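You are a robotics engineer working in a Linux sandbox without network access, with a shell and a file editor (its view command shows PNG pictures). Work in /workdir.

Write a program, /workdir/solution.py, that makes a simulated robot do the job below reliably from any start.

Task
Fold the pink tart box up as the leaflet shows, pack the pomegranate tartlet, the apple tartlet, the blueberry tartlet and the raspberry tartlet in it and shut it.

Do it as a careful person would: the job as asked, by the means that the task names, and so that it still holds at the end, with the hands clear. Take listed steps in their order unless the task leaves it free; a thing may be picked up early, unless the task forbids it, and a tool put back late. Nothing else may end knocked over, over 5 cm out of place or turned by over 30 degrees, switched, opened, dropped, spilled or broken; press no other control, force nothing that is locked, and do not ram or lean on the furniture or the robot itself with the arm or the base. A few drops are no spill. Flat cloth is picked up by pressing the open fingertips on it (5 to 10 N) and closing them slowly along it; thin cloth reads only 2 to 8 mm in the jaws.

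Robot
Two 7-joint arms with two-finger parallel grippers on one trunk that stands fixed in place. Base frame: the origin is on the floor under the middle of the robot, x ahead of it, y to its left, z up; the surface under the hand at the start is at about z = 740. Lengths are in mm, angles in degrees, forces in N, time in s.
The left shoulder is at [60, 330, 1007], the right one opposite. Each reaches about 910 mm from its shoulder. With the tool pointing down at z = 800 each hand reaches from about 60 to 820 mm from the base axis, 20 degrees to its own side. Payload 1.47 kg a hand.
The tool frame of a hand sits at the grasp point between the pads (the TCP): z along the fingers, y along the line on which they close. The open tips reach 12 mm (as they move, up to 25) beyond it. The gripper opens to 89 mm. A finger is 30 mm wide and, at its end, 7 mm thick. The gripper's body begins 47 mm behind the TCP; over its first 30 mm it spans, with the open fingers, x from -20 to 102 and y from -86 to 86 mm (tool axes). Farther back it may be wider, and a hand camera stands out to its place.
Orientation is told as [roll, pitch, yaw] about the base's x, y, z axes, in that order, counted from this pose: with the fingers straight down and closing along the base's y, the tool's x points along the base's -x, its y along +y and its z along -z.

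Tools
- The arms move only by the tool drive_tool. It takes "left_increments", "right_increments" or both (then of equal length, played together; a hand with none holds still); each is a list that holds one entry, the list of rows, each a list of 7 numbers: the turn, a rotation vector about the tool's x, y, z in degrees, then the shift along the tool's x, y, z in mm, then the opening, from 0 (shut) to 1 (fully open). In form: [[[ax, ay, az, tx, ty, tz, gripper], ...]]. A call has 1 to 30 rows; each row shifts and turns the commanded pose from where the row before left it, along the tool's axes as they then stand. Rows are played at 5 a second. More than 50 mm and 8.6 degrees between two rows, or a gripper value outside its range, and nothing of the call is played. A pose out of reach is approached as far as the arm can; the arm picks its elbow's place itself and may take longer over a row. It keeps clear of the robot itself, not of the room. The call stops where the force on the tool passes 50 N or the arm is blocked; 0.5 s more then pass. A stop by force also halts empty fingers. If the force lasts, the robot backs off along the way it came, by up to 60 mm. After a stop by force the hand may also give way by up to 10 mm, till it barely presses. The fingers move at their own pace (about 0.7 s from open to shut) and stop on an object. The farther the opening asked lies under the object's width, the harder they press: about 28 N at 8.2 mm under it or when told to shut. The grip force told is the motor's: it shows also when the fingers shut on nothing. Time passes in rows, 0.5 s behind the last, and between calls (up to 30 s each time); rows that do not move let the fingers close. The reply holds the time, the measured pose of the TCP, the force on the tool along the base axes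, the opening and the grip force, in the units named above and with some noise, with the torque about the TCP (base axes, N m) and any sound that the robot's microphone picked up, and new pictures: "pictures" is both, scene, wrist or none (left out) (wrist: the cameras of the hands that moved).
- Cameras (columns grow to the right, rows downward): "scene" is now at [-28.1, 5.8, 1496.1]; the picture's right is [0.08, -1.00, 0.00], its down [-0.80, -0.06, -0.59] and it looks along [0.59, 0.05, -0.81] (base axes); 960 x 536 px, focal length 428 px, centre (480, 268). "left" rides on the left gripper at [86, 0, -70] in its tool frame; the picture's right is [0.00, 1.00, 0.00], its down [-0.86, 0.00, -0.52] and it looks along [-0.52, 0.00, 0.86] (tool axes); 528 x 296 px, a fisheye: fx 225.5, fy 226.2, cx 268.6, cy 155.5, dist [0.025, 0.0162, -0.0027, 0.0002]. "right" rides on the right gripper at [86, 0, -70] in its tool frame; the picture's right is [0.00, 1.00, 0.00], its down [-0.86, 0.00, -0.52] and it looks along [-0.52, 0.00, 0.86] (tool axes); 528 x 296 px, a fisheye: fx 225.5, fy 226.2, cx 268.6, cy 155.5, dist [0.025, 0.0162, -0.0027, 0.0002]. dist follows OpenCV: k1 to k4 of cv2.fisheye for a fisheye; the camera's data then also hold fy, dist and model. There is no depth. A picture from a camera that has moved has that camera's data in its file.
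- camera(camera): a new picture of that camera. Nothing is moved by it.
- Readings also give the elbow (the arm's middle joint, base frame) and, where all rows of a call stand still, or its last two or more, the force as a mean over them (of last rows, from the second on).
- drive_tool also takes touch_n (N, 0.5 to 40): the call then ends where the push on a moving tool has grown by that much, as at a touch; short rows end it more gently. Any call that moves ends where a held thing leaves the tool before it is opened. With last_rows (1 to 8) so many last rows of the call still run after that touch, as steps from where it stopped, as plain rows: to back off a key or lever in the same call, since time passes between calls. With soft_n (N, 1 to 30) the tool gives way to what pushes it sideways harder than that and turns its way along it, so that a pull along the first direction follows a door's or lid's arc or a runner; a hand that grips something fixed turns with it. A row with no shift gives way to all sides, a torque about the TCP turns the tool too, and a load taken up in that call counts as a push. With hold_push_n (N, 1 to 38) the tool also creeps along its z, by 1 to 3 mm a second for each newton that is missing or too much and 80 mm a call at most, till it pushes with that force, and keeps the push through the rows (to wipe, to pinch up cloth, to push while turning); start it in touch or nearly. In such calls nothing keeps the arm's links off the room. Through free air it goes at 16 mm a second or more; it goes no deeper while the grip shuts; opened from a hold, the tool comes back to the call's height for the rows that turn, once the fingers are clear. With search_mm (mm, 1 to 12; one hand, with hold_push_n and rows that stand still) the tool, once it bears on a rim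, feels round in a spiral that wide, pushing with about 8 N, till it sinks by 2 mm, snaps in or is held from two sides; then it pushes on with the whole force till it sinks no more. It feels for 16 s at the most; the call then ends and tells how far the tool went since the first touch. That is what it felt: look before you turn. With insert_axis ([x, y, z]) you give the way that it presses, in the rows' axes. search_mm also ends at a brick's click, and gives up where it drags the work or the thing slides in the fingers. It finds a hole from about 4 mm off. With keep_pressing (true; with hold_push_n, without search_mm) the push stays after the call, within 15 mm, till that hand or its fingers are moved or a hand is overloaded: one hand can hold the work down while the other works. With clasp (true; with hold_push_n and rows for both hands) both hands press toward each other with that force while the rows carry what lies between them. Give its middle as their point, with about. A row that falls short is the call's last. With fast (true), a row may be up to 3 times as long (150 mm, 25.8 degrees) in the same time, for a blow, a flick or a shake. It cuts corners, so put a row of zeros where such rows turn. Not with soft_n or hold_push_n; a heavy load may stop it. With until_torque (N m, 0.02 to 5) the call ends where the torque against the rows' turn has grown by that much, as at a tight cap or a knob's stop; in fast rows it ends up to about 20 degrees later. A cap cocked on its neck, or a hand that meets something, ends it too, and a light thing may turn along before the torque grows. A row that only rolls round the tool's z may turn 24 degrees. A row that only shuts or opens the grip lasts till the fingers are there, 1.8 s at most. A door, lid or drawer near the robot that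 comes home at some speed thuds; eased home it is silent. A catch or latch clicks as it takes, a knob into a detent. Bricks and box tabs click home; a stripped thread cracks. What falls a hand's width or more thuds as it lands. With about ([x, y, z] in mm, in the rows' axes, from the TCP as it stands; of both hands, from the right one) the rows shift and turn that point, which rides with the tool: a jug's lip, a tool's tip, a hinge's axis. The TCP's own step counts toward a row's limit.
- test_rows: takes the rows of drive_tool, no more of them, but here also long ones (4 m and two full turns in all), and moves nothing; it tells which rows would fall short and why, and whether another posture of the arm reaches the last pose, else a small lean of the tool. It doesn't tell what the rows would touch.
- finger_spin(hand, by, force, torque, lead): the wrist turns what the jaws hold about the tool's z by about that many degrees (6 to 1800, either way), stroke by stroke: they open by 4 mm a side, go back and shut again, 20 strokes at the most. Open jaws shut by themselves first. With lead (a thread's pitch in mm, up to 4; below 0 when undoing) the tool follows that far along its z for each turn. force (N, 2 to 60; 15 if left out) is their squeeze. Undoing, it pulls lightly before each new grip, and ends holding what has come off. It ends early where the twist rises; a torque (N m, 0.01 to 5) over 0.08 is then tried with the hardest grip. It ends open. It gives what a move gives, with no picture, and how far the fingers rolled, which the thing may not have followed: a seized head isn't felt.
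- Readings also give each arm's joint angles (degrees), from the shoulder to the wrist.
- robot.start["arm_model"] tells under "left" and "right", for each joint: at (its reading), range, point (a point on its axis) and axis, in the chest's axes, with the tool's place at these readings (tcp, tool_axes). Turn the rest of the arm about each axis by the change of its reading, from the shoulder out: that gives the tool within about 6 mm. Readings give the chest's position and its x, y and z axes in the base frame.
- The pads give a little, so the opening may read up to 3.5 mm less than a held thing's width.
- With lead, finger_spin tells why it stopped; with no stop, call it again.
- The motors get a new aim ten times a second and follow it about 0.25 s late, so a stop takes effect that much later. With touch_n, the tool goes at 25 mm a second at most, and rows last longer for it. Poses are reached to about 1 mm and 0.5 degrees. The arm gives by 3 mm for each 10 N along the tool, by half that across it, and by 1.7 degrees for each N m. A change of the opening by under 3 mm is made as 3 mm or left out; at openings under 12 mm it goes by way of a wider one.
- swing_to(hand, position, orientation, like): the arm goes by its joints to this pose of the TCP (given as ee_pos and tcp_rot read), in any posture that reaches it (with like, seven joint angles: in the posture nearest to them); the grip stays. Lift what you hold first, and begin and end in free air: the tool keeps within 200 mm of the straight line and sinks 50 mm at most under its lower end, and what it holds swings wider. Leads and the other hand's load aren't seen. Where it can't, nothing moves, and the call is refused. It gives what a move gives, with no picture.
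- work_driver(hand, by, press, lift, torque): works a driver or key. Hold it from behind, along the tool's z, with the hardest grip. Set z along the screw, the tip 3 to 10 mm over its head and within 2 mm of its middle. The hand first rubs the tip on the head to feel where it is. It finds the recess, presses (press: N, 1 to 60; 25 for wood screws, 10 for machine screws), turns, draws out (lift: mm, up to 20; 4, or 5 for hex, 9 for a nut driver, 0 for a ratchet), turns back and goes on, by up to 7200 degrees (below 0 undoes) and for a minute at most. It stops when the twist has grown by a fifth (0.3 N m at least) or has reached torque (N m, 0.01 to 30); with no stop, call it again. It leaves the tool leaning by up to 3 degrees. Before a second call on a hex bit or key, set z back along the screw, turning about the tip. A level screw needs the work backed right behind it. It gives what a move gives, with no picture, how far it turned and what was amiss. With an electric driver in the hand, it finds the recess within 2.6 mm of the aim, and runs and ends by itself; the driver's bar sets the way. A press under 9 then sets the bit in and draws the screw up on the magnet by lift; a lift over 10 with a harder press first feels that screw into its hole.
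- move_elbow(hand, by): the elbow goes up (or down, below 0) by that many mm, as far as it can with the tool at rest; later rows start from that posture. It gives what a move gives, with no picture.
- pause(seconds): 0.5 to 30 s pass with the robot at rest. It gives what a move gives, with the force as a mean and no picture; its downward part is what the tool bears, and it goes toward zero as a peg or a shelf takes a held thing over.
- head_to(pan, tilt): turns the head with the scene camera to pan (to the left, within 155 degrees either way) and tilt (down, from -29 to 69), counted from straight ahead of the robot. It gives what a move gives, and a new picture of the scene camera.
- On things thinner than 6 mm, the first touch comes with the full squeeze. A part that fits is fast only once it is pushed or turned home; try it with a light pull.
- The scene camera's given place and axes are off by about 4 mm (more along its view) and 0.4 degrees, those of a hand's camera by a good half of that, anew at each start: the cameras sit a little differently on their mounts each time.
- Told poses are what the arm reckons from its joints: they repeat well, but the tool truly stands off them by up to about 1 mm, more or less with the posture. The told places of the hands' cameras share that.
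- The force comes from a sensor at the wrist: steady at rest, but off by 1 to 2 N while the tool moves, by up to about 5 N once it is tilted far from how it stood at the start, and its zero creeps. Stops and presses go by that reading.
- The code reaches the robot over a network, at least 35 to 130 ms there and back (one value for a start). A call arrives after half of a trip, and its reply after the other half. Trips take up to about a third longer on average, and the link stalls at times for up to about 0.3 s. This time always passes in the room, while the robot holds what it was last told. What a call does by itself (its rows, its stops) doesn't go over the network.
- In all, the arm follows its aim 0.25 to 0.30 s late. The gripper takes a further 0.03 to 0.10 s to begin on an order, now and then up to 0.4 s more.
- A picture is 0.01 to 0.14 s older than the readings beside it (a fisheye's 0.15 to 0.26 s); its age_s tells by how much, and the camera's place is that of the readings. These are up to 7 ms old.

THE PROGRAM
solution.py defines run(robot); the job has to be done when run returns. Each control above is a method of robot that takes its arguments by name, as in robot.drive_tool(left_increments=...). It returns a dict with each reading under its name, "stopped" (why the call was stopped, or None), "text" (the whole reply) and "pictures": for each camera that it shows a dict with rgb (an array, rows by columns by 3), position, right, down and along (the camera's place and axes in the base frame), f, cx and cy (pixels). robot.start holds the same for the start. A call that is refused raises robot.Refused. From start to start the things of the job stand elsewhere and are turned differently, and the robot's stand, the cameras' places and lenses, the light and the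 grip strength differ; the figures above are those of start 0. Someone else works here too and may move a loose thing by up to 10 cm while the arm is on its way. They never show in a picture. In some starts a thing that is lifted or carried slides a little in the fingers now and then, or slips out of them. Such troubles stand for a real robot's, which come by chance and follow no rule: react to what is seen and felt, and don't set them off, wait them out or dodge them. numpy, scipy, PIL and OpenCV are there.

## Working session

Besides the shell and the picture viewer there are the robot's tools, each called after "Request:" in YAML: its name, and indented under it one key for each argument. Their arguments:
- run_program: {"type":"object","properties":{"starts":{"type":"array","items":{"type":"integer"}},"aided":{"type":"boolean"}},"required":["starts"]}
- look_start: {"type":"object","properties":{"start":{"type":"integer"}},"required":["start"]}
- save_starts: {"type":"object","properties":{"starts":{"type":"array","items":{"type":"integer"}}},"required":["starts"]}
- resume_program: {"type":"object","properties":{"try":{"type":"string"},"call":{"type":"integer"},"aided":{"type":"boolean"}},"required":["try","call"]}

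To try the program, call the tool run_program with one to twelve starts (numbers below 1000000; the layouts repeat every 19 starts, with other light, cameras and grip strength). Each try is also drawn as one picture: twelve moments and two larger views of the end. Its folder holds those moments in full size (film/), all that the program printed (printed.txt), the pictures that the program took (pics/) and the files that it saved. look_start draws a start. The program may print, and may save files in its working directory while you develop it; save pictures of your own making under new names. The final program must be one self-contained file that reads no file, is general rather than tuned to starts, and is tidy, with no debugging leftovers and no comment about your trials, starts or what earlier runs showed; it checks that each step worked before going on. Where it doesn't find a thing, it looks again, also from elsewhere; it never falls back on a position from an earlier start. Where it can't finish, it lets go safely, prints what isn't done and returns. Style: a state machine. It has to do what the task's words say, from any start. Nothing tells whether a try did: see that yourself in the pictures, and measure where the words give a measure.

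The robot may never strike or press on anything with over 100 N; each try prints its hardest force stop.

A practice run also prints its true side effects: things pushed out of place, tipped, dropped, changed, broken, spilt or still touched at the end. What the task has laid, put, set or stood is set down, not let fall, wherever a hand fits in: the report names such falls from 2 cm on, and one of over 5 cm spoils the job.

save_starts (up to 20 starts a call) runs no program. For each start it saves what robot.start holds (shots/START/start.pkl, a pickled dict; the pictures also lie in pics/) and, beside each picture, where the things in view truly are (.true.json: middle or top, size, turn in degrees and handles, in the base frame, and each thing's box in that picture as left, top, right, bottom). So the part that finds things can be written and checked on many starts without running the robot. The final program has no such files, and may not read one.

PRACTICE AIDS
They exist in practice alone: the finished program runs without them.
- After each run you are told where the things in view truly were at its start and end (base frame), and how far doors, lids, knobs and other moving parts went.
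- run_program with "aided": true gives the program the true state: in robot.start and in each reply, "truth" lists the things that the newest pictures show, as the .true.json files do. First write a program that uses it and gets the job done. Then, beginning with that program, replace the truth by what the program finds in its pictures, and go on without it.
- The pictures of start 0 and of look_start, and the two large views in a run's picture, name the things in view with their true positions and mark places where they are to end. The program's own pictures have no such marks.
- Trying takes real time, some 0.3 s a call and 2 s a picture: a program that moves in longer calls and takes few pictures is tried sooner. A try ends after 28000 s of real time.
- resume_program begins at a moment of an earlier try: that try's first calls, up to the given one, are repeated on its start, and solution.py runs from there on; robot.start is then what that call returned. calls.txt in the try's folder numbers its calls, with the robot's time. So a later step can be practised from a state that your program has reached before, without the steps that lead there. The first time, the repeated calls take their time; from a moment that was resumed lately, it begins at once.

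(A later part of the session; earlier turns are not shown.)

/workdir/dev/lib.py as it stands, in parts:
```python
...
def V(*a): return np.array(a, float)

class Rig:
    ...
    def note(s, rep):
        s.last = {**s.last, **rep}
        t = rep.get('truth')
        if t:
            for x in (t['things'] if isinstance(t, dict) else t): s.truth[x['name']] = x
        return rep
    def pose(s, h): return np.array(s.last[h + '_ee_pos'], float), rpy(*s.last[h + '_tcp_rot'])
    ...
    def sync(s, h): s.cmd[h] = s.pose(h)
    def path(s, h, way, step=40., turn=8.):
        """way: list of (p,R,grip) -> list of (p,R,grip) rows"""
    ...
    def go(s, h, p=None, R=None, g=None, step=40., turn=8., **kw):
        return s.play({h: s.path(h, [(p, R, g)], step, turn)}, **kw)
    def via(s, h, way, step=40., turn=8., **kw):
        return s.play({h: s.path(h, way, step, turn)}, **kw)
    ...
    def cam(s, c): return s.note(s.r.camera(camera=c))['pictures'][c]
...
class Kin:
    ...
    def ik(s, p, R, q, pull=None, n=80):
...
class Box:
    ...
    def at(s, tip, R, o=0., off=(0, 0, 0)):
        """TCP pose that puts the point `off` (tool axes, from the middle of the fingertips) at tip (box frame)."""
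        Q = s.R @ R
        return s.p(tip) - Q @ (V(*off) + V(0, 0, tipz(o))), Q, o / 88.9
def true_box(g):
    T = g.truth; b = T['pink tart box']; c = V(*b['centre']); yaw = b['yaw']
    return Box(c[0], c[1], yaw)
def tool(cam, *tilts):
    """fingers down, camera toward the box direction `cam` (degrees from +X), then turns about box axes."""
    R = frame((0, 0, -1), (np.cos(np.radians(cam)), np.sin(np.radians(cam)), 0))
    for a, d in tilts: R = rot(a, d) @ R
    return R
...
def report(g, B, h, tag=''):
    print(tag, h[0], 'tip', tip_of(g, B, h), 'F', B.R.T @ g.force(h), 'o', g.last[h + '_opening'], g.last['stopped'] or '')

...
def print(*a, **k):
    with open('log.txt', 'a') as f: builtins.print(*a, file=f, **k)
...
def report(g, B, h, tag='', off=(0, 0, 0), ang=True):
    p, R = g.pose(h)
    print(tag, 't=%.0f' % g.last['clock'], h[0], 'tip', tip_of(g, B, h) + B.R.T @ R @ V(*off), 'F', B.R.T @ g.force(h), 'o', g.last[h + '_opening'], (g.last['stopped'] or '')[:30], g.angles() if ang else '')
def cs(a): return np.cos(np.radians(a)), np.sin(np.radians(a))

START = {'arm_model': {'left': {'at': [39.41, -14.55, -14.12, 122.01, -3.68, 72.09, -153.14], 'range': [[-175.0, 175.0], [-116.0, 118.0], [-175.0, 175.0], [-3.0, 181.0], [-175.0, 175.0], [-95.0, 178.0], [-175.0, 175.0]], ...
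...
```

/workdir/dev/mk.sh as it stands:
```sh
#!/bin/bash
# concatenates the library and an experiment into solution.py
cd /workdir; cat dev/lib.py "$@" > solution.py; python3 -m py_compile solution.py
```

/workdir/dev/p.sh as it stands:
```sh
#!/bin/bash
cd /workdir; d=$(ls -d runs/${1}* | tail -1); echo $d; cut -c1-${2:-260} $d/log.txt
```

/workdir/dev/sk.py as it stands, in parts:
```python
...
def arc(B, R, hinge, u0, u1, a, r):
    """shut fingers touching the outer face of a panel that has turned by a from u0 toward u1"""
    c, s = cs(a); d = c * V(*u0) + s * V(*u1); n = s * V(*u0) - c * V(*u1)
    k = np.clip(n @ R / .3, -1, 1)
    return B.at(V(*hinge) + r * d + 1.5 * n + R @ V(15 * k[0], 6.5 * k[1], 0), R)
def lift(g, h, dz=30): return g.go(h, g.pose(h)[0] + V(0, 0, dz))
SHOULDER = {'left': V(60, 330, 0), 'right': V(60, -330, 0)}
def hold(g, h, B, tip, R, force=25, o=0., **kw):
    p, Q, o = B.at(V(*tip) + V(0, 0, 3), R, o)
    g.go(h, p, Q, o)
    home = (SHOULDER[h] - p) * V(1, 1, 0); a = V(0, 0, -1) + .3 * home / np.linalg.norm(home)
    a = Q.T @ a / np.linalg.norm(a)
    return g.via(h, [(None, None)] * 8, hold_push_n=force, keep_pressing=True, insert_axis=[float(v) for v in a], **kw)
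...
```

```bash
cd /workdir
tail -2 runs/014_start0/calls.txt; head -2 runs/014_start0/calls.txt
cat >> dev/sk.py <<'E'
def chain(f, t):
    """inner wall's crease for a front wall at f and the two top creases at t in all"""
    a, b = cs(f), cs(f + t / 2)
    return V(0, -91.6 - 50.9 * a[0] - 6.7 * b[0], 1.5 + 50.9 * a[1] + 6.7 * b[1])
def sounds(g): return [l for l in g.last['text'].split('\n') if 'sound' in l or 'hear' in l or 'click' in l]
E
cat > dev/e8.py <<'E'
def run(robot):
    g = Rig(robot); B = Box(459, -241, -1)
    RH = tool(0, ('x', -15)); RP = tool(0, ('x', 15))
    lift(g, 'left', 70)
    g.go('left', *B.at((0, 100, 75), RH))
    g.go('right', *B.at((0, -40, 70), RP))
    hold(g, 'right', B, (0, -40, 3), RP, 20); h = 'left'
    for s in (-1, 1):
        E = lambda e, r=40: arc(B, RH, (s * 88.2, 88.3, 9), (0, 1, 0), (-s, 0, 0), e, r)
        g.via(h, [B.at((s * 140, 125, 70), RH), B.at((s * 140, 125, 12), RH), E(0)] + [E(e) for e in range(20, 161, 20)] + [E(160)] * 3
              + [E(e) for e in (130, 100, 75, 55)] + [B.at((s * 45, 120, 70), RH)] * 2, step=25, pictures='wrist'); report(g, B, h, 'free')
    B = true_box(g)
    lift(g, 'right', 70)
    g.go(h, *B.at((0, 65, 70), RH))
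    hold(g, h, B, (0, 65, 3), RH); h = 'right'
    for s in (1, -1):
        A = lambda a, r=38: arc(B, RP, (s * 86.6, -55, 1.5), (s, 0, 0), (0, 0, 1), a, r)
        g.via(h, [B.at((s * 145, -55, 80), RP), B.at((s * 145, -55, 35), RP), A(93), A(93), A(93), B.at((s * 135, -55, 40), RP), B.at((s * 135, -55, 80), RP)], step=25, pictures='wrist'); report(g, B, h, 'side')
    B = true_box(g)
    lean = lambda a: tool(0, ('x', np.interp(a, (70, 180), (45, -8))))
    F = lambda f, t, r=33: arc(B, lean(f + t), chain(f, t), (0, -1, 0), (0, 0, 1), f + t, r)
    g.via(h, [B.at((0, -230, 60), lean(0)), B.at((0, -235, -28), lean(0)), F(-16, 0)], pictures='wrist'); report(g, B, h, 'under')
    for way in ([(0, 0), (10, 2), (20, 5), (30, 8), (40, 12)], [(50, 15), (60, 19), (70, 23), (80, 28), (88, 34)], [(90, 45), (90, 60), (90, 75), (90, 90)]):
        g.via(h, [F(*w) for w in way + way[-1:]], pictures='wrist'); report(g, B, h, f'front {way[-1]}')
    R = lean(180); inner = lambda y, z, o, R: B.at((0, y, z), R, o, (0, o / 2 * np.sign(R[1, 1]), 0))
    g.via(h, [inner(-56, 58, o, R) for o in (14, 22, 30, 38, 46, 46, 46)], pictures='wrist'); report(g, B, h, 'opened')
    g.via(h, [inner(-57, 45, 43, tool(0)), inner(-62, 32, 36, tool(0)), inner(-66, 25, 30, tool(0)), inner(-66, 25, 30, tool(0))], step=8, pictures='wrist'); report(g, B, h, 'down')
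    for o in (20, 13, 8, 3):
        g.via(h, [B.at((0, -93.1 + max(o, 9.7) / 2, 20), tool(0), o)] * 3, pictures='wrist'); report(g, B, h, f'pinch {o}'); print(sounds(g), g.last['right_finger_force'])
    g.via(h, [B.at((0, -88.3, 20), tool(0), 30)] * 3, pictures='both'); report(g, B, h, 'released'); print(sounds(g))
E
dev/mk.sh dev/sk.py dev/e8.py
```

```text
38 102.7 s drive_tool
39 103.0 s camera
1 4.6 s swing_to
2 6.2 s drive_tool
```

```bash
cd /workdir; tail -5 solution.py | cut -c1-120; ls runs | tail -2
```

```text
    g.via(h, [inner(-56, 58, o, R) for o in (14, 22, 30, 38, 46, 46, 46)], pictures='wrist'); report(g, B, h, 'opened')
    g.via(h, [inner(-57, 45, 43, tool(0)), inner(-62, 32, 36, tool(0)), inner(-66, 25, 30, tool(0)), inner(-66, 25, 30, 
    for o in (20, 13, 8, 3):
        g.via(h, [B.at((0, -93.1 + max(o, 9.7) / 2, 20), tool(0), o)] * 3, pictures='wrist'); report(g, B, h, f'pinch {o
    g.via(h, [B.at((0, -88.3, 20), tool(0), 30)] * 3, pictures='both'); report(g, B, h, 'released'); print(sounds(g))
013_start0
014_start0
```

Request:
resume_program:
  try: "014_start0"
  call: 39
  aided: true

```text
start 0: the program ran to its end; ended at 156 s after 25 calls; force stops 1, the hardest at 59 N; side effects: tart box is still touched; tart box inner is still touched; picture: runs/015_start0/film.png
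truly, at the start (base frame, mm): pink tart box middle [473.0, -86.0, 741.0], turned -3.0 degrees; pomegranate tartlet middle [685.0, 151.0, 761.0], turned -86.0 degrees; pink tart box inside top [473.0, -84.0, 743.0], turned -3.0 degrees; apple tartlet middle [692.0, 59.0, 761.0], turned -46.0 degrees; blueberry tartlet middle [699.0, -32.0, 761.0], turned -6.0 degrees; raspberry tartlet middle [706.0, -124.0, 761.0], turned 34.0 degrees; pink tart box left lid wing middle [383.0, 152.0, 741.0], turned to 0.0 degrees (shut 90.0, open 0.0); pink tart box lid middle [485.0, 143.0, 741.0], turned to 0.0 degrees (shut 90.0, open 0.0); pink tart box lid flap middle [491.0, 251.0, 741.0], turned to 0.0 degrees (shut 90.0, open 0.0); pink tart box back wall middle [479.0, 31.0, 741.0], turned to -0.0 degrees (shut 90.0, open 0.0); pink tart box left back ear middle [367.0, 37.0, 741.0], turned to 0.0 degrees (shut 90.0, open 0.0); lolly stick middle [570.0, 360.0, 795.0], turned -90.0 degrees; pink tart box front wall middle [466.0, -203.0, 741.0], turned to -0.0 degrees (shut 90.0, open 0.0); pink tart box wall top middle [465.0, -232.0, 741.0], turned to -0.0 degrees (shut 90.0, open 0.0); pink tart box left front ear middle [354.0, -197.0, 741.0], turned to -0.0 degrees (shut 90.0, open 0.0); pink tart box right lid wing middle [587.0, 141.0, 741.0], turned to 0.0 degrees (shut 90.0, open 0.0)
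truly, at the end (base frame, mm): pink tart box middle [476.0, -250.0, 741.0], turned -12.0 degrees; pink tart box inside top [476.0, -248.0, 743.0], turned -12.0 degrees; blueberry tartlet middle [699.0, -33.0, 761.0], turned -6.0 degrees; raspberry tartlet middle [706.0, -124.0, 761.0], turned 34.0 degrees; pink tart box wall top middle [457.0, -338.0, 794.0], turned to 71.7 degrees (shut 90.0, open 0.0); pink tart box inner wall middle [463.0, -311.0, 800.0], turned to 7.0 degrees (shut 90.0, open 0.0); pink tart box front wall middle [457.0, -340.0, 767.0], turned to 88.5 degrees (shut 90.0, open 0.0); pink tart box back wall middle [500.0, -135.0, 741.0], turned to 0.0 degrees (shut 90.0, open 0.0); pink tart box right front ear middle [522.0, -339.0, 771.0], turned to 110.2 degrees (shut 90.0, open 0.0); pink tart box left front ear middle [399.0, -317.0, 770.0], turned to 103.9 degrees (shut 90.0, open 0.0); pink tart box left back ear middle [424.0, -123.0, 768.0], turned to 25.8 degrees (shut 90.0, open 0.0); pink tart box right back ear middle [589.0, -155.0, 767.0], turned to -1.4 degrees (shut 90.0, open 0.0); pink tart box left side middle [388.0, -232.0, 767.0], turned to 83.3 degrees (shut 90.0, open 0.0); pink tart box right side middle [564.0, -269.0, 767.0], turned to 81.2 degrees (shut 90.0, open 0.0); pink tart box lid middle [523.0, -26.0, 741.0], turned to -0.0 degrees (shut 90.0, open 0.0); pink tart box left lid wing middle [424.0, -1.0, 742.0], turned to 0.0 degrees (shut 90.0, open 0.0)
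truly, parts that move: pink tart box left lid wing turns from 90 (shut) to 0 (open) degrees: 0 at the start, 0 to 0 on the way, 0 at the end; pink tart box lid turns from 90 (shut) to 0 (open) degrees: 0 at the start, -0.1 to 0 on the way, -0 at the end; pink tart box lid flap turns from 90 (shut) to 0 (open) degrees: 0 at the start, 0 to 0 on the way, 0 at the end; pink tart box back wall turns from 90 (shut) to 0 (open) degrees: -0 at the start, -0 to 2 on the way, 0 at the end; pink tart box left back ear turns from 90 (shut) to 0 (open) degrees: 0 at the start, -8.7 to 25.8 on the way, 25.8 at the end; pink tart box front wall turns from 90 (shut) to 0 (open) degrees: -0 at the start, -0 to 96.8 on the way, 88.5 at the end; pink tart box wall top turns from 90 (shut) to 0 (open) degrees: -0 at the start, -0 to 71.7 on the way, 71.7 at the end; pink tart box left front ear turns from 90 (shut) to 0 (open) degrees: -0 at the start, -8.7 to 158.6 on the way, 103.9 at the end
```

```bash
cd /workdir; dev/p.sh
```

```text
runs/015_start0
free t=113 l tip [-126.4  128.3    1.8] F [ 0.1 -0.5 -0.3] o 0.0 stopped in row 12 (left hand): Lbe=-1 Lfe=84 L=78 Rbe=-1 Rfe=91 R=59 | [459.0, -241.0, 741.0] -1.0 0
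free t=121 l tip [ 45.  118.7  69.3] F [ 0.1 -0.1 -0.6] o 0.0  Lbe=26 Lfe=83 L=83 Rbe=-1 Rfe=90 R=59 | [475.0, -249.0, 741.0] -12.0 0
side t=131 r tip [135.3 -54.8  79.7] F [ 0.4 -0.3 -0.3] o 0.0  Lbe=26 Lfe=83 L=83 Rbe=-1 Rfe=90 R=75 | [475.0, -250.0, 741.0] -12.0 0
side t=137 r tip [-134.9  -55.6   79.7] F [ 0.3 -0.1 -0.4] o 0.0  Lbe=26 Lfe=83 L=83 Rbe=-1 Rfe=90 R=75 | [476.0, -250.0, 741.0] -12.0 0
under t=139 r tip [   0.7 -183.5  -30. ] F [ 1.  -1.3 -1.2] o 0.0  front=2 Lbe=26 Lfe=83 L=83 Rbe=-1 Rfe=90 R=75 | [476.0, -250.0, 741.0] -12.0 0
front (40, 12) t=141 r tip [   0.9 -161.1   59.4] F [ 1.4 -1.  -2.1] o 0.0  front=42 inner=7 Lbe=26 Lfe=83 L=83 Rbe=-1 Rfe=90 R=75 top=8 | [476.0, -250.0, 741.0] -12.0 0
front (88, 34) t=143 r tip [  0.4 -81.5  84.7] F [ 0.4 -3.1  0. ] o 0.0  front=93 inner=10 Lbe=26 Lfe=108 L=81 Rbe=-1 Rfe=100 R=75 top=12 | [476.0, -250.0, 741.0] -12.0 0
front (90, 90) t=145 r tip [  1.7 -57.7  62.8] F [-0.9 -4.9  8.5] o 0.0  front=97 inner=13 Lbe=26 Lfe=126 L=76 Rbe=-1 Rfe=130 R=77 top=56 | [476.0, -250.0, 741.0] -12.0 0
opened t=147 r tip [  2.  -76.2  63.8] F [0.  0.8 5. ] o 46.8  front=95 inner=10 Lbe=26 Lfe=118 L=76 Rbe=-1 Rfe=119 R=75 top=56 | [476.0, -250.0, 741.0] -12.0 0
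down t=149 r tip [  5.  -80.   32.2] F [ 0.7 -2.6 13. ] o 35.1  front=94 inner=8 Lbe=26 Lfe=116 L=80 Rbe=-1 Rfe=114 R=80 top=62 | [476.0, -250.0, 741.0] -12.0 0
pinch 20 t=150 r tip [  5.3 -81.9  30.8] F [-2.2 -3.3 19.2] o 32.4  front=93 inner=10 Lbe=26 Lfe=115 L=81 Rbe=-1 Rfe=115 R=81 top=64 | [476.0, -250.0, 741.0] -12.0 0
[] 18.0
pinch 13 t=152 r tip [  5.1 -82.6  30.7] F [-1.6  1.4 18.5] o 32.4  front=92 inner=8 Lbe=26 Lfe=114 L=81 Rbe=-1 Rfe=115 R=81 top=66 | [476.0, -250.0, 741.0] -12.0 0
[] 17.7
pinch 8 t=153 r tip [  5.1 -83.6  30.2] F [-1.8  2.3 18.7] o 32.4  front=91 inner=7 Lbe=26 Lfe=113 L=81 Rbe=-1 Rfe=113 R=81 top=69 | [476.0, -250.0, 741.0] -12.0 0
[] 18.2
pinch 3 t=154 r tip [  5.2 -83.9  30.1] F [-1.6  1.8 18.6] o 32.4  front=91 inner=6 Lbe=26 Lfe=113 L=81 Rbe=-1 Rfe=113 R=81 top=70 | [476.0, -250.0, 741.0] -12.0 0
[] 17.7
released t=156 r tip [  4.8 -84.6  29.8] F [-0.6 -0.5  5. ] o 33.1 stopped in row 3 (right hand): front=88 inner=7 Lbe=26 Lfe=104 L=83 Rbe=-1 Rfe=110 R=81 top=72 | [476.0, -250.0, 741.0] -12.0 0
[]
```

```bash
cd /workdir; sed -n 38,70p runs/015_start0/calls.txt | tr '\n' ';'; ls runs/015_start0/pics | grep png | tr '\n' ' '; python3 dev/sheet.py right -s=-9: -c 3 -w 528
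```

```text
38 102.7 s drive_tool;39 103.0 s camera;40 104.1 s drive_tool;41 105.3 s drive_tool;42 106.5 s drive_tool;43 107.5 s drive_tool;44 109.8 s drive_tool;45 112.8 s drive_tool;46 119.4 s drive_tool;47 121.2 s drive_tool;48 122.3 s drive_tool;49 123.3 s drive_tool;50 125.1 s drive_tool;51 127.3 s drive_tool;52 131.4 s drive_tool;53 136.6 s drive_tool;54 139.4 s drive_tool;55 141.2 s drive_tool;56 143.1 s drive_tool;57 144.7 s drive_tool;58 146.8 s drive_tool;59 148.6 s drive_tool;60 150.4 s drive_tool;61 151.6 s drive_tool;62 152.8 s drive_tool;63 154.1 s drive_tool;64 156.4 s drive_tool;054_scene.png 064_left.png 070_right.png 071_right.png 073_right.png 074_right.png 075_right.png 076_right.png 078_right.png 079_right.png 080_right.png 081_right.png 082_right.png 084_right.png 085_right.png 085_scene.png runs/015_start0 ['075_right', '076_right', '078_right', '079_right', '080_right', '081_right', '082_right', '084_right', '085_right']
```

View /workdir/v/a.png

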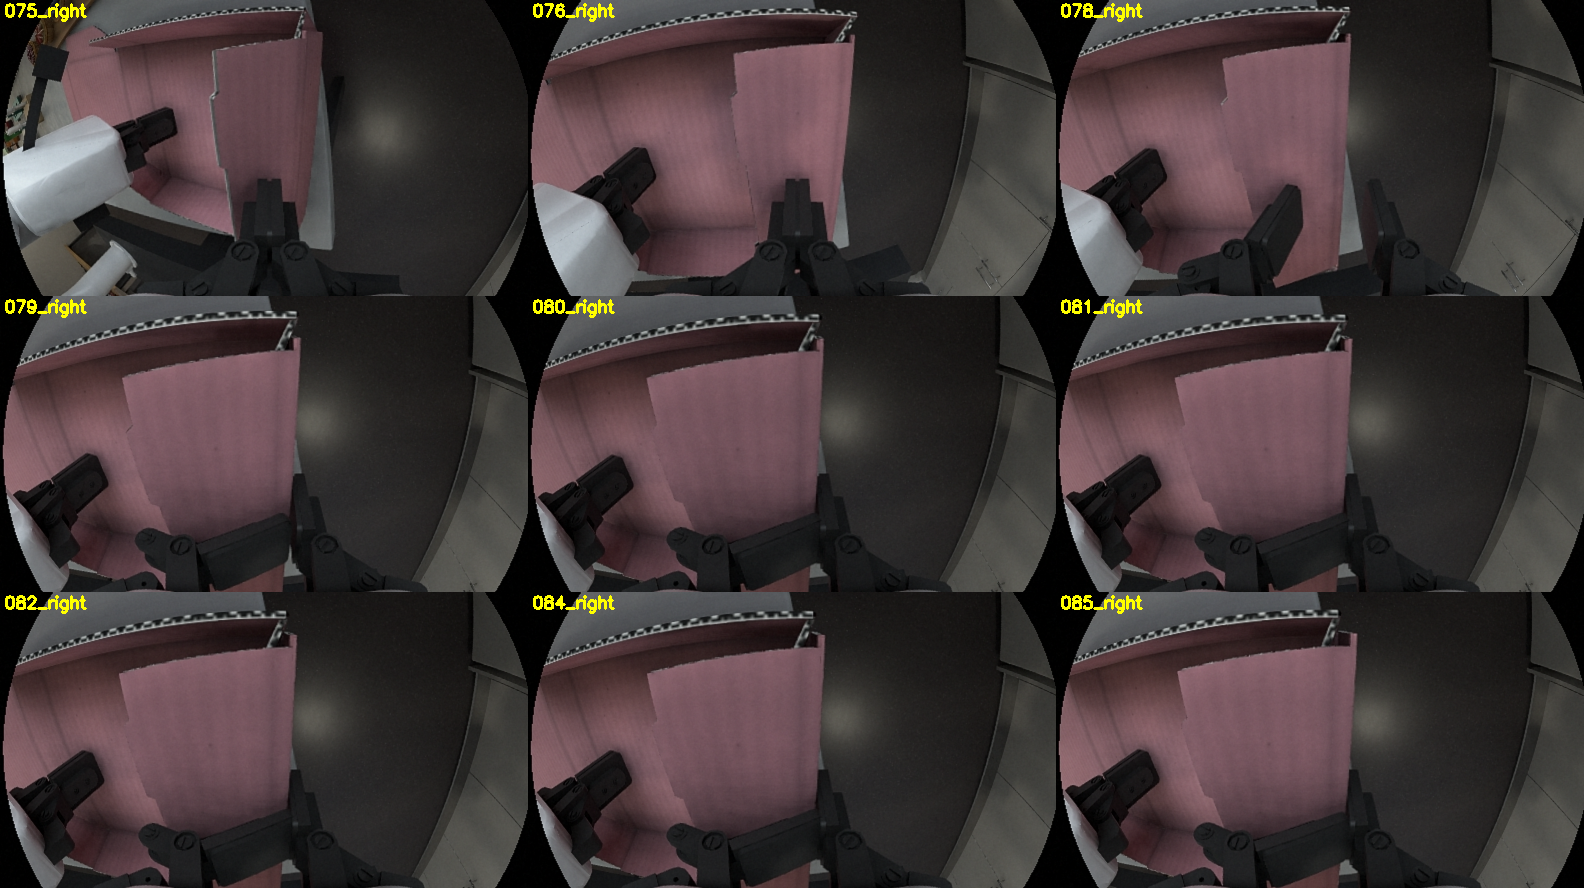

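View /workdir/runs/015_start0/film.png

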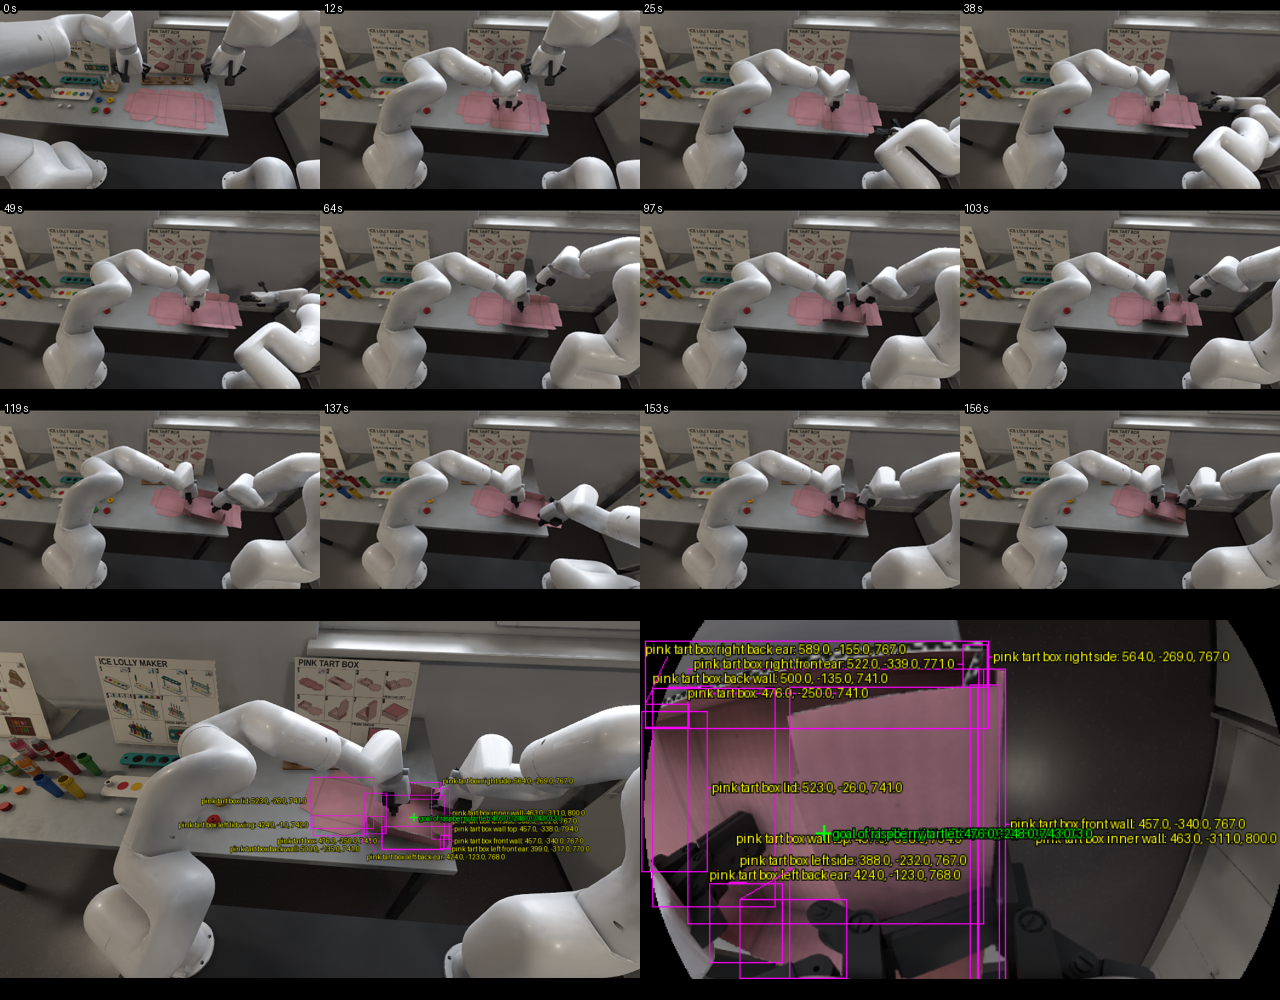

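```bash
cd /workdir
cat > dev/t4.py <<'E'
import sys; sys.path.insert(0,'dev')
from lib import *
from builtins import print
K={h:Kin(START,h) for h in ('left','right')}
B=Box(459,-241,-1)
for nm,R in (('x-15',tool(0,('x',-15))),('vert',tool(0)),('x-15,y-15',tool(0,('x',-15),('y',15)))):
  q=V(37,43,14,95,0,32,47); print(nm)
  for tip in ((0,30,3),(0,100,75),(-70,112,72),(-140,125,70),(-140,125,12),(-105,128,9),(-45,68,9),(140,125,12)):
    q,e=K['left'].ik(*B.at(tip,R)[:2],q,n=120); print('  ',tip,q,round(e,3))
E
python3 dev/t4.py; ls runs/015_start0 runs/015_start0/film; cat runs/015_start0/printed.txt | head
```

```text
x-15
   (0, 30, 3) [39.1 46.4 14.9 89.1 -1.1 34.2 48.2] 0.0
   (0, 100, 75) [ 34.2  29.7  14.  103.4   6.1  37.1  40.2] 0.0
   (-70, 112, 72) [ 35.9  20.9  16.3 118.    7.7  30.6  43.3] 0.0
   (-140, 125, 70) [ 38.1  12.9  19.3 130.4   9.8  25.3  47. ] 0.0
   (-140, 125, 12) [ 39.   21.4  18.4 131.1   7.3  16.3  47.7] 0.0
   (-105, 128, 9) [ 37.2  24.2  16.8 126.8   8.2  18.3  43.3] 0.0
   (-45, 68, 9) [ 39.   36.1  14.6 106.2   2.6  27.1  46.8] 0.0
   (140, 125, 12) [29.5 52.9  9.9 73.8  6.3 45.5 29.8] 0.0
vert
   (0, 30, 3) [ 45.6  54.7  12.6  69.1 -12.2  57.4  58.6] 0.0
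   (0, 100, 75) [41.  36.7 11.1 87.7 -8.  56.4 53.3] 0.0
   (-70, 112, 72) [ 42.6  27.2  13.  103.7  -7.7  50.   58.2] 0.0
   (-140, 125, 70) [ 44.8  19.   15.5 116.6  -7.1  45.2  63.5] 0.0
   (-140, 125, 12) [ 45.3  25.8  14.6 117.9 -10.4  37.4  65.8] 0.0
   (-105, 128, 9) [ 43.7  28.6  13.1 113.9 -10.   38.6  62. ] 0.0
   (-45, 68, 9) [ 44.6  42.2  12.6  90.5 -11.2  48.6  60.5] 0.0
   (140, 125, 12) [35.4 62.6  8.8 52.6 -8.6 65.4 42. ] 0.0
x-15,y-15
   (0, 30, 3) [35.5 55.1 17.2 72.4  8.7 53.9 41.4] 0.0
   (0, 100, 75) [30.1 38.2 15.6 88.2 13.9 56.3 35.6] 0.0
   (-70, 112, 72) [ 30.9  27.8  17.6 105.9  17.5  48.1  35.7] 0.0
   (-140, 125, 70) [ 32.4  18.8  20.4 120.3  22.1  41.7  36.1] 0.0
   (-140, 125, 12) [ 32.9  26.3  20.4 121.1  22.1  33.8  33.7] 0.0
   (-105, 128, 9) [ 31.7  29.5  18.5 115.9  20.6  36.6  32.1] 0.0
   (-45, 68, 9) [34.2 42.8 16.8 93.2 13.7 45.5 38. ] 0.0
   (140, 125, 12) [28.1 71.5 12.3 38.3  9.2 75.5 30.9] 0.0
runs/015_start0:
calls.txt
film
film.png
log.txt
pics
printed.txt
solution.py

runs/015_start0/film:
00_0s.png
01_12s.png
02_25s.png
03_38s.png
04_49s.png
05_64s.png
06_97s.png
07_103s.png
08_119s.png
09_137s.png
10_153s.png
11_156s.png
```

```bash
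cd /workdir; cat runs/015_start0/pics/064_left.json; python3 dev/sheet.py left -s=0: -c 2 -w 700
```

```text
{"position": [592.6, -100.4, 900.5], "right": [-0.0195, -0.9661, 0.2576], "down": [-0.8541, 0.15, 0.4981], "along": [-0.5199, -0.2103, -0.828], "f": 225.5, "cx": 268.6, "cy": 155.5, "fy": 226.2, "dist": [0.025, 0.0162, -0.0027, 0.0002], "model": "fisheye", "age_s": 0.172}runs/015_start0 ['064_left']
```

View /workdir/v/a.png

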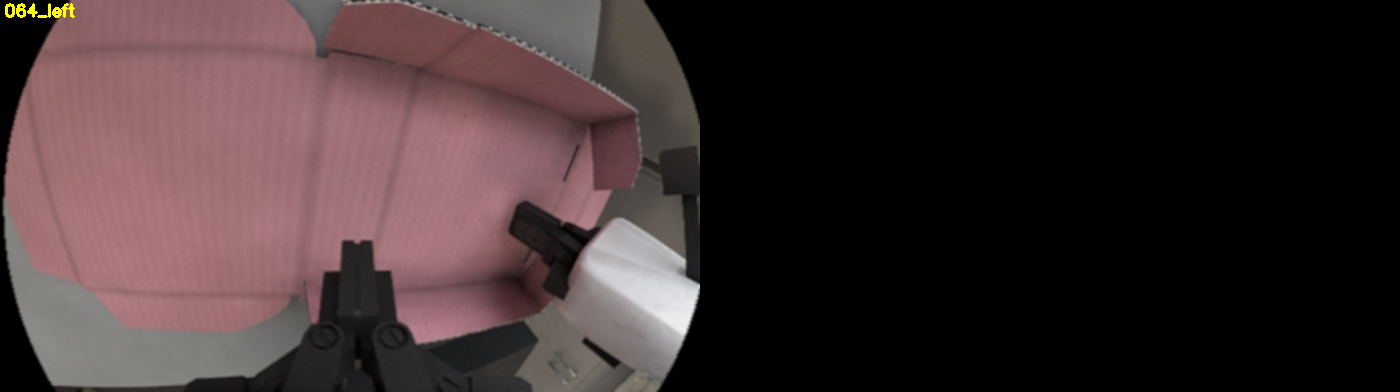

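```bash
cd /workdir; cat >> dev/sk.py <<'E'
def squeeze(B, a, r=36., out=0.):
    """jaws across the front wall and the inner wall, the latter pointing a degrees from flat"""
    c, s = cs(a - 180); A = V(0, -93.1 - out, 15); d = V(0, -85 + r * c + 1.5 * s, 52.4 - r * s + 1.5 * c) - A
    o = np.linalg.norm(d); lam = min(np.degrees(np.arctan2(d[2], d[1])), 45, (270 - a) * .6)
    return B.at(A, tool(0, ('x', lam)), o, (0, o / 2, 0))
E
cat > dev/e9.py <<'E'
def run(robot):
    g = Rig(robot); B = Box(458, -242, -2); h = 'right'
    RH = tool(0, ('x', -15)); RP = tool(0, ('x', 15))
    lift(g, 'left', 20)
    hold(g, 'left', B, (0, 30, 3), RH, pictures='wrist'); report(g, B, 'left', 'hold')
    B = true_box(g)
    g.via(h, [B.at((150, -150, 70), tool(0, ('x', 45))), B.at((160, -55, 70), RP)])
    for s, top, dwell in ((1, 168, 15), (-1, 150, 28)):
        A = lambda a, r=38: arc(B, RP, (s * 86.6, -55, 1.5), (s, 0, 0), (0, 0, 1), a, r)
        g.via(h, [B.at((s * 150, -55, 70), RP), B.at((s * 150, -55, 22), RP), A(90, 30)] + [A(a) for a in (105, 120, 135, 146, top, top, top)], step=25, pictures='wrist'); report(g, B, h, 'side')
        g.note(robot.pause(seconds=dwell)); g.cam(h); report(g, B, h, 'dwell')
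        g.via(h, [A(a) for a in (125, 100, 70)] + [B.at((s * 125, -55, 70), RP)] * 2, pictures='wrist'); report(g, B, h, 'free')
    B = true_box(g)
    for s, top, dwell in ((-1, 165, 3), (1, 158, 8)):
        E = lambda e, r=40: arc(B, RP, (s * 87, -88.3, 10), (0, -1, 0), (-s, 0, 0), e, r)
        g.via(h, [B.at((s * 145, -125, 70), RP), B.at((s * 145, -125, 14), RP), (None, None), E(0)] + [E(e) for e in range(20, 141, 20)] + [E(top)] * 2, step=25, pictures='wrist'); report(g, B, h, f'ear {top}')
        g.note(robot.pause(seconds=dwell))
        g.via(h, [E(e) for e in (130, 100, 75, 55)] + [B.at((s * 45, -120, 70), RP)] * 2, pictures='wrist'); report(g, B, h, 'free')
    lift(g, 'left', 70)
    g.go('left', *B.at((0, 100, 75), RH))
    g.go('right', *B.at((0, -40, 70), RP))
    hold(g, 'right', B, (0, -40, 3), RP, 20); h = 'left'; report(g, B, 'right', 'hold')
    for s in (-1, 1):
        E = lambda e, r=40: arc(B, RH, (s * 87, 88.3, 12), (0, 1, 0), (-s, 0, 0), e, r)
        for w in (B.at((s * 145, 125, 70), RH), B.at((s * 145, 125, 30), RH), B.at((s * 145, 125, 14), RH), E(0)):
            g.go(h, *w, step=25); report(g, B, h, 'step', ang=False); print(g.last['left_joint angles'])
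        g.via(h, [E(e) for e in range(20, 161, 20)] + [E(160)] * 8 + [E(e) for e in (130, 100, 75, 55)] + [B.at((s * 45, 120, 70), RH)] * 2, step=25, pictures='wrist'); report(g, B, h, 'free')
    B = true_box(g)
    lift(g, 'right', 70)
    g.go(h, *B.at((0, 60, 70), RH))
    hold(g, h, B, (0, 60, 3), RH); h = 'right'
    for s in (1, -1):
        A = lambda a, r=38: arc(B, RP, (s * 86.6, -55, 1.5), (s, 0, 0), (0, 0, 1), a, r)
        g.via(h, [B.at((s * 135, -55, 80), RP), B.at((s * 135, -55, 38), RP), A(94), A(94), A(94), B.at((s * 135, -55, 40), RP), B.at((s * 135, -55, 80), RP)], step=25, pictures='wrist'); report(g, B, h, 'side')
    B = true_box(g)
    lean = lambda a: tool(0, ('x', np.interp(a, (70, 190), (45, 0))))
    F = lambda f, t, r=36: arc(B, lean(f + t), chain(f, t), (0, -1, 0), (0, 0, 1), f + t, r)
    g.via(h, [B.at((0, -230, 60), lean(0)), B.at((0, -235, -28), lean(0)), F(-16, 0)] + [F(*w) for w in [(0, 0), (10, 2), (20, 4), (30, 6), (40, 9), (50, 12), (60, 14), (70, 16), (80, 19), (88, 22), (88, 22)]], pictures='wrist'); report(g, B, h, 'front up')
    for way in ([(90, 40), (90, 55), (90, 70)], [(90, 85), (90, 100)], [(90, 115), (90, 130)]):
        g.via(h, [F(*w) for w in way + way[-1:]], pictures='wrist'); report(g, B, h, f'front {way[-1]}')
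E
dev/mk.sh dev/sk.py dev/e9.py
```

```text
(no output)
```

Request:
resume_program:
  try: "012_start0"
  call: 22
  aided: true

```text
start 0: the program ran to its end; ended at 195 s after 43 calls; force stops 1, the hardest at 50 N; side effects: tart box is still touched; tart box inner is still touched; picture: runs/016_start0/film.png
truly, at the start (base frame, mm): pink tart box middle [473.0, -86.0, 741.0], turned -3.0 degrees; pomegranate tartlet middle [685.0, 151.0, 761.0], turned -86.0 degrees; pink tart box inside top [473.0, -84.0, 743.0], turned -3.0 degrees; apple tartlet middle [692.0, 59.0, 761.0], turned -46.0 degrees; blueberry tartlet middle [699.0, -32.0, 761.0], turned -6.0 degrees; raspberry tartlet middle [706.0, -124.0, 761.0], turned 34.0 degrees; pink tart box left lid wing middle [383.0, 152.0, 741.0], turned to 0.0 degrees (shut 90.0, open 0.0); pink tart box lid middle [485.0, 143.0, 741.0], turned to 0.0 degrees (shut 90.0, open 0.0); pink tart box lid flap middle [491.0, 251.0, 741.0], turned to 0.0 degrees (shut 90.0, open 0.0); pink tart box back wall middle [479.0, 31.0, 741.0], turned to -0.0 degrees (shut 90.0, open 0.0); pink tart box left back ear middle [367.0, 37.0, 741.0], turned to 0.0 degrees (shut 90.0, open 0.0); lolly stick middle [570.0, 360.0, 795.0], turned -90.0 degrees; pink tart box front wall middle [466.0, -203.0, 741.0], turned to -0.0 degrees (shut 90.0, open 0.0); pink tart box wall top middle [465.0, -232.0, 741.0], turned to -0.0 degrees (shut 90.0, open 0.0); pink tart box left front ear middle [354.0, -197.0, 741.0], turned to -0.0 degrees (shut 90.0, open 0.0); pink tart box right lid wing middle [587.0, 141.0, 741.0], turned to 0.0 degrees (shut 90.0, open 0.0)
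truly, at the end (base frame, mm): pink tart box middle [464.0, -257.0, 741.0], turned -4.0 degrees; pink tart box inside top [464.0, -255.0, 743.0], turned -4.0 degrees; blueberry tartlet middle [699.0, -32.0, 761.0], turned -6.0 degrees; raspberry tartlet middle [706.0, -124.0, 761.0], turned 34.0 degrees; pink tart box inner wall middle [459.0, -320.0, 780.0], turned to 39.9 degrees (shut 90.0, open 0.0); pink tart box wall top middle [457.0, -344.0, 793.0], turned to 82.3 degrees (shut 90.0, open 0.0); pink tart box front wall middle [457.0, -348.0, 767.0], turned to 90.5 degrees (shut 90.0, open 0.0); pink tart box back wall middle [473.0, -140.0, 741.0], turned to 0.0 degrees (shut 90.0, open 0.0); pink tart box left back ear middle [412.0, -166.0, 768.0], turned to 92.2 degrees (shut 90.0, open 0.0); pink tart box right front ear middle [514.0, -347.0, 766.0], turned to 93.7 degrees (shut 90.0, open 0.0); pink tart box left front ear middle [400.0, -339.0, 768.0], turned to 93.6 degrees (shut 90.0, open 0.0); pink tart box right side middle [550.0, -263.0, 767.0], turned to 91.5 degrees (shut 90.0, open 0.0); pink tart box left side middle [377.0, -250.0, 767.0], turned to 88.4 degrees (shut 90.0, open 0.0); pink tart box right back ear middle [571.0, -151.0, 767.0], turned to -26.7 degrees (shut 90.0, open 0.0); pink tart box lid middle [481.0, -28.0, 741.0], turned to -0.0 degrees (shut 90.0, open 0.0); pink tart box left lid wing middle [380.0, -17.0, 742.0], turned to 0.0 degrees (shut 90.0, open 0.0)
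truly, parts that move: pink tart box left lid wing turns from 90 (shut) to 0 (open) degrees: 0 at the start, 0 to 0 on the way, 0 at the end; pink tart box lid turns from 90 (shut) to 0 (open) degrees: 0 at the start, -0.1 to 0 on the way, -0 at the end; pink tart box lid flap turns from 90 (shut) to 0 (open) degrees: 0 at the start, 0 to 0 on the way, 0 at the end; pink tart box back wall turns from 90 (shut) to 0 (open) degrees: -0 at the start, -1.8 to 2 on the way, 0 at the end; pink tart box left back ear turns from 90 (shut) to 0 (open) degrees: 0 at the start, -17.5 to 92.4 on the way, 92.2 at the end; pink tart box front wall turns from 90 (shut) to 0 (open) degrees: -0 at the start, -0 to 90.7 on the way, 90.5 at the end; pink tart box wall top turns from 90 (shut) to 0 (open) degrees: -0 at the start, -0 to 82.3 on the way, 82.3 at the end; pink tart box left front ear turns from 90 (shut) to 0 (open) degrees: -0 at the start, -17.5 to 162.6 on the way, 93.6 at the end
```

```bash
cd /workdir; dev/p.sh
```

```text
runs/016_start0
hold t=54 l tip [-0.1 30.2  3.7] F [-3.3  5.3 28.2] o 0.0  Lbe=1 Lfe=1 L=40 Rbe=1 Rfe=1 R=42 | [456.0, -243.0, 741.0] -2.0 0
side t=61 r tip [ 70.8 -55.6  24.5] F [10.2 -3.2 14.9] o 0.0  Lbe=1 Lfe=1 L=40 Rbe=-21 Rfe=-21 R=145 | [456.0, -244.0, 741.0] -2.0 0
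dwell t=76 r tip [ 67.  -55.6  18.8] F [ 8.1 -3.6  7.4] o 0.0  Lbe=1 Lfe=1 L=40 Rbe=-61 Rfe=-59 R=155 | [456.0, -244.0, 741.0] -2.0 0
free t=79 r tip [124.9 -56.1  69.1] F [ 0.2 -0.4 -0.4] o 0.0  Lbe=1 Lfe=1 L=40 Rbe=-34 Rfe=-32 R=93 | [456.0, -244.0, 741.0] -2.0 0
side t=84 r tip [-72.4 -52.9  24. ] F [-8.5 -3.8  7.9] o 0.0  Lbe=-14 Lfe=-14 L=142 Rbe=-34 Rfe=-32 R=93 | [458.0, -244.0, 741.0] -1.0 0
dwell t=113 r tip [-71.3 -52.4  23.7] F [-6.2 -3.   6. ] o 0.0  Lbe=-18 Lfe=-18 L=142 Rbe=-34 Rfe=-32 R=93 | [459.0, -244.0, 741.0] -1.0 0
free t=114 r tip [-124.8  -55.9   69.9] F [ 0.   0.  -0.4] o 0.0  Lbe=-6 Lfe=-6 L=85 Rbe=-34 Rfe=-32 R=93 | [459.0, -244.0, 741.0] -1.0 0
ear 165 t=119 r tip [-59.8 -55.8   8.2] F [ 1.1 -0.2 -0.3] o 0.0  Lbe=-6 Lfe=163 L=81 Rbe=-34 Rfe=-32 R=93 | [459.0, -244.0, 741.0] -1.0 0
free t=124 r tip [ -45.2 -121.    69.7] F [ 0.3 -0.2 -0.5] o 0.0  Lbe=-6 Lfe=93 L=81 Rbe=-34 Rfe=-32 R=93 | [459.0, -244.0, 741.0] -1.0 0
ear 158 t=130 r tip [ 55.2 -58.7   8.7] F [-0.5 -0.3 -0.4] o 0.0  Lbe=-6 Lfe=93 L=81 Rbe=-34 Rfe=158 R=90 | [459.0, -244.0, 741.0] -1.0 0
free t=140 r tip [  44.5 -121.2   70. ] F [ 0.5 -0.3 -0.5] o 0.0  Lbe=-6 Lfe=93 L=81 Rbe=-34 Rfe=94 R=90 | [459.0, -244.0, 741.0] -1.0 0
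hold t=148 r tip [ -0.6 -41.7   2.9] F [-3.7  0.4 22. ] o 0.0  Lbe=-6 Lfe=93 L=81 Rbe=-34 Rfe=94 R=90 | [458.0, -243.0, 741.0] -1.0 0
step t=151 l tip [-148.3  128.6   51.3] F [ 0.  -0.1 -0.3] o 0.0  
[33.3, 15.7, 24.7, 130.9, 4.5, 23.7, 51.8]
step t=152 l tip [-149.2  129.3   11. ] F [ 0.3 -0.1 -0.3] o 0.0  
[35.3, 21.7, 22.3, 131.3, 1.6, 17.5, 53.2]
step t=153 l tip [-149.8  129.2    1.8] F [-0.5  0.3  2.1] o 0.0 stopped in row 1 (left hand):  
[36.0, 23.0, 21.6, 131.4, 0.9, 16.0, 53.5]
step t=154 l tip [-103.9  128.2   12.6] F [-0.1 -0.  -0.6] o 0.0  
[31.6, 24.8, 22.1, 126.3, 1.8, 18.9, 48.3]
free t=161 l tip [-45.5 120.3  69. ] F [ 0.3 -0.2 -0.5] o 0.0  Lbe=92 Lfe=93 L=78 Rbe=-34 Rfe=94 R=90 | [466.0, -251.0, 741.0] -4.0 0
step t=163 l tip [144.7 125.1  68.8] F [ 0.6 -0.4 -0.1] o 0.0  
[25.2, 50.2, 16.6, 70.1, -0.2, 52.5, 34.3]
step t=164 l tip [148.1 126.2  35.8] F [1.1 2.7 7.2] o 0.0  
[25.2, 52.8, 16.2, 71.2, -0.3, 48.3, 33.5]
step t=165 l tip [154.2 125.2  34. ] F [ 3.6  3.3 20.3] o 0.0  
[25.0, 53.5, 16.2, 70.8, -0.2, 47.1, 33.2]
step t=166 l tip [103.5 128.9  11.4] F [ 0.9 -0.7  0.8] o 0.0  
[25.4, 47.5, 16.6, 85.5, 0.2, 39.3, 34.9]
free t=172 l tip [ 44.5 120.6  69. ] F [ 0.1 -0.1 -0.5] o 0.0  front=1 Lbe=92 Lfe=93 L=78 Rbe=-24 Rfe=93 R=78 | [463.0, -255.0, 741.0] -4.0 0
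side t=181 r tip [134.2 -55.2  80.1] F [ 0.3 -0.2 -0.9] o 0.0  front=1 Lbe=92 Lfe=93 L=78 Rbe=-27 Rfe=93 R=92 | [464.0, -256.0, 741.0] -4.0 0
side t=186 r tip [-135.1  -54.1   79.7] F [ 0.5 -0.2 -0.5] o 0.0  front=1 Lbe=92 Lfe=93 L=85 Rbe=-27 Rfe=93 R=92 | [464.0, -257.0, 741.0] -4.0 0
front up t=191 r tip [  0.7 -86.9  90.4] F [ 0.1 -1.8  0.5] o 0.0  front=91 inner=7 Lbe=92 Lfe=93 L=85 Rbe=-27 Rfe=93 R=92 top=8 | [464.0, -257.0, 741.0] -4.0 0
front (90, 70) t=192 r tip [  0.9 -58.4  72.2] F [ 0.1 -3.4  1.7] o 0.0  front=91 inner=13 Lbe=92 Lfe=94 L=85 Rbe=-27 Rfe=95 R=92 top=51 | [464.0, -257.0, 741.0] -4.0 0
front (90, 100) t=194 r tip [  1.3 -46.7  54.5] F [ 0.4 -2.5  3.9] o 0.0  front=90 inner=23 Lbe=92 Lfe=96 L=86 Rbe=-27 Rfe=94 R=92 top=69 | [464.0, -257.0, 741.0] -4.0 0
front (90, 130) t=195 r tip [  1.9 -49.   34.9] F [ 0.4 -0.1  3.3] o 0.0  front=90 inner=40 Lbe=92 Lfe=94 L=88 Rbe=-27 Rfe=94 R=92 top=82 | [464.0, -257.0, 741.0] -4.0 0
```

```bash
cd /workdir
python3 - <<'E'
s=open('dev/sk.py').read()
s=s.replace("def lift(g, h, dz=30): return g.go(h, g.pose(h)[0] + V(0, 0, dz))","def lift(g, h, dz=40):\n    g.via(h, [(g.cmd[h][0] + V(0, 0, dz), None), (None, None)]); g.sync(h)")
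open('dev/sk.py','w').write(s)
E
tail -1 runs/016_start0/calls.txt
cat > dev/e10.py <<'E'
def run(robot):
    g = Rig(robot); B = Box(464, -257, -4); h = 'right'
    RH = tool(0, ('x', -15)); RP = tool(0, ('x', 15))
    lean = lambda a: tool(0, ('x', np.interp(a, (70, 190), (45, 0))))
    F = lambda f, t, r=36: arc(B, lean(f + t), chain(f, t), (0, -1, 0), (0, 0, 1), f + t, r)
    g.via(h, [F(90, 140)] * 8, pictures='wrist'); report(g, B, h, 'deeper')
    RA = tool(0, ('x', 45)); A = lambda y, z: B.at((0, y, z), RA, 88.9, (0, 44.45, 0))
    g.via(h, [F(90, 100), F(90, 70), F(90, 40), B.at((0, -100, 115), RA), B.at((0, -150, 115), RA), A(-180, 75)] + [(None, None)] * 3, pictures='both'); report(g, B, h, 'free')
    g.via(h, [A(-140, 32), A(-118, 12), A(-118, 12)], step=20, pictures='wrist'); report(g, B, h, 'entered')
    g.via(h, [A(-105, 16), A(-98, 16), A(-93.1, 15), A(-93.1, 15)], pictures='wrist'); report(g, B, h, 'front up')
    for way in ((150, 165, 180), (195, 210, 225), (235, 245, 255), (262, 270)):
        g.via(h, [squeeze(B, a) for a in way for _ in range(2)], pictures='wrist'); report(g, B, h, f'squeeze {way[-1]}'); print(sounds(g), g.last['right_finger_force'])
    g.via(h, [B.at((0, -88.3, 15), tool(0), 3)] * 4, pictures='wrist'); report(g, B, h, 'pinch'); print(sounds(g), g.last['right_finger_force'])
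    g.via(h, [B.at((0, -88.3, 15), tool(0), 30)] * 6, pictures='both'); report(g, B, h, 'released'); print(sounds(g))
E
dev/mk.sh dev/sk.py dev/e10.py
```

```text
65 194.9 s drive_tool
```

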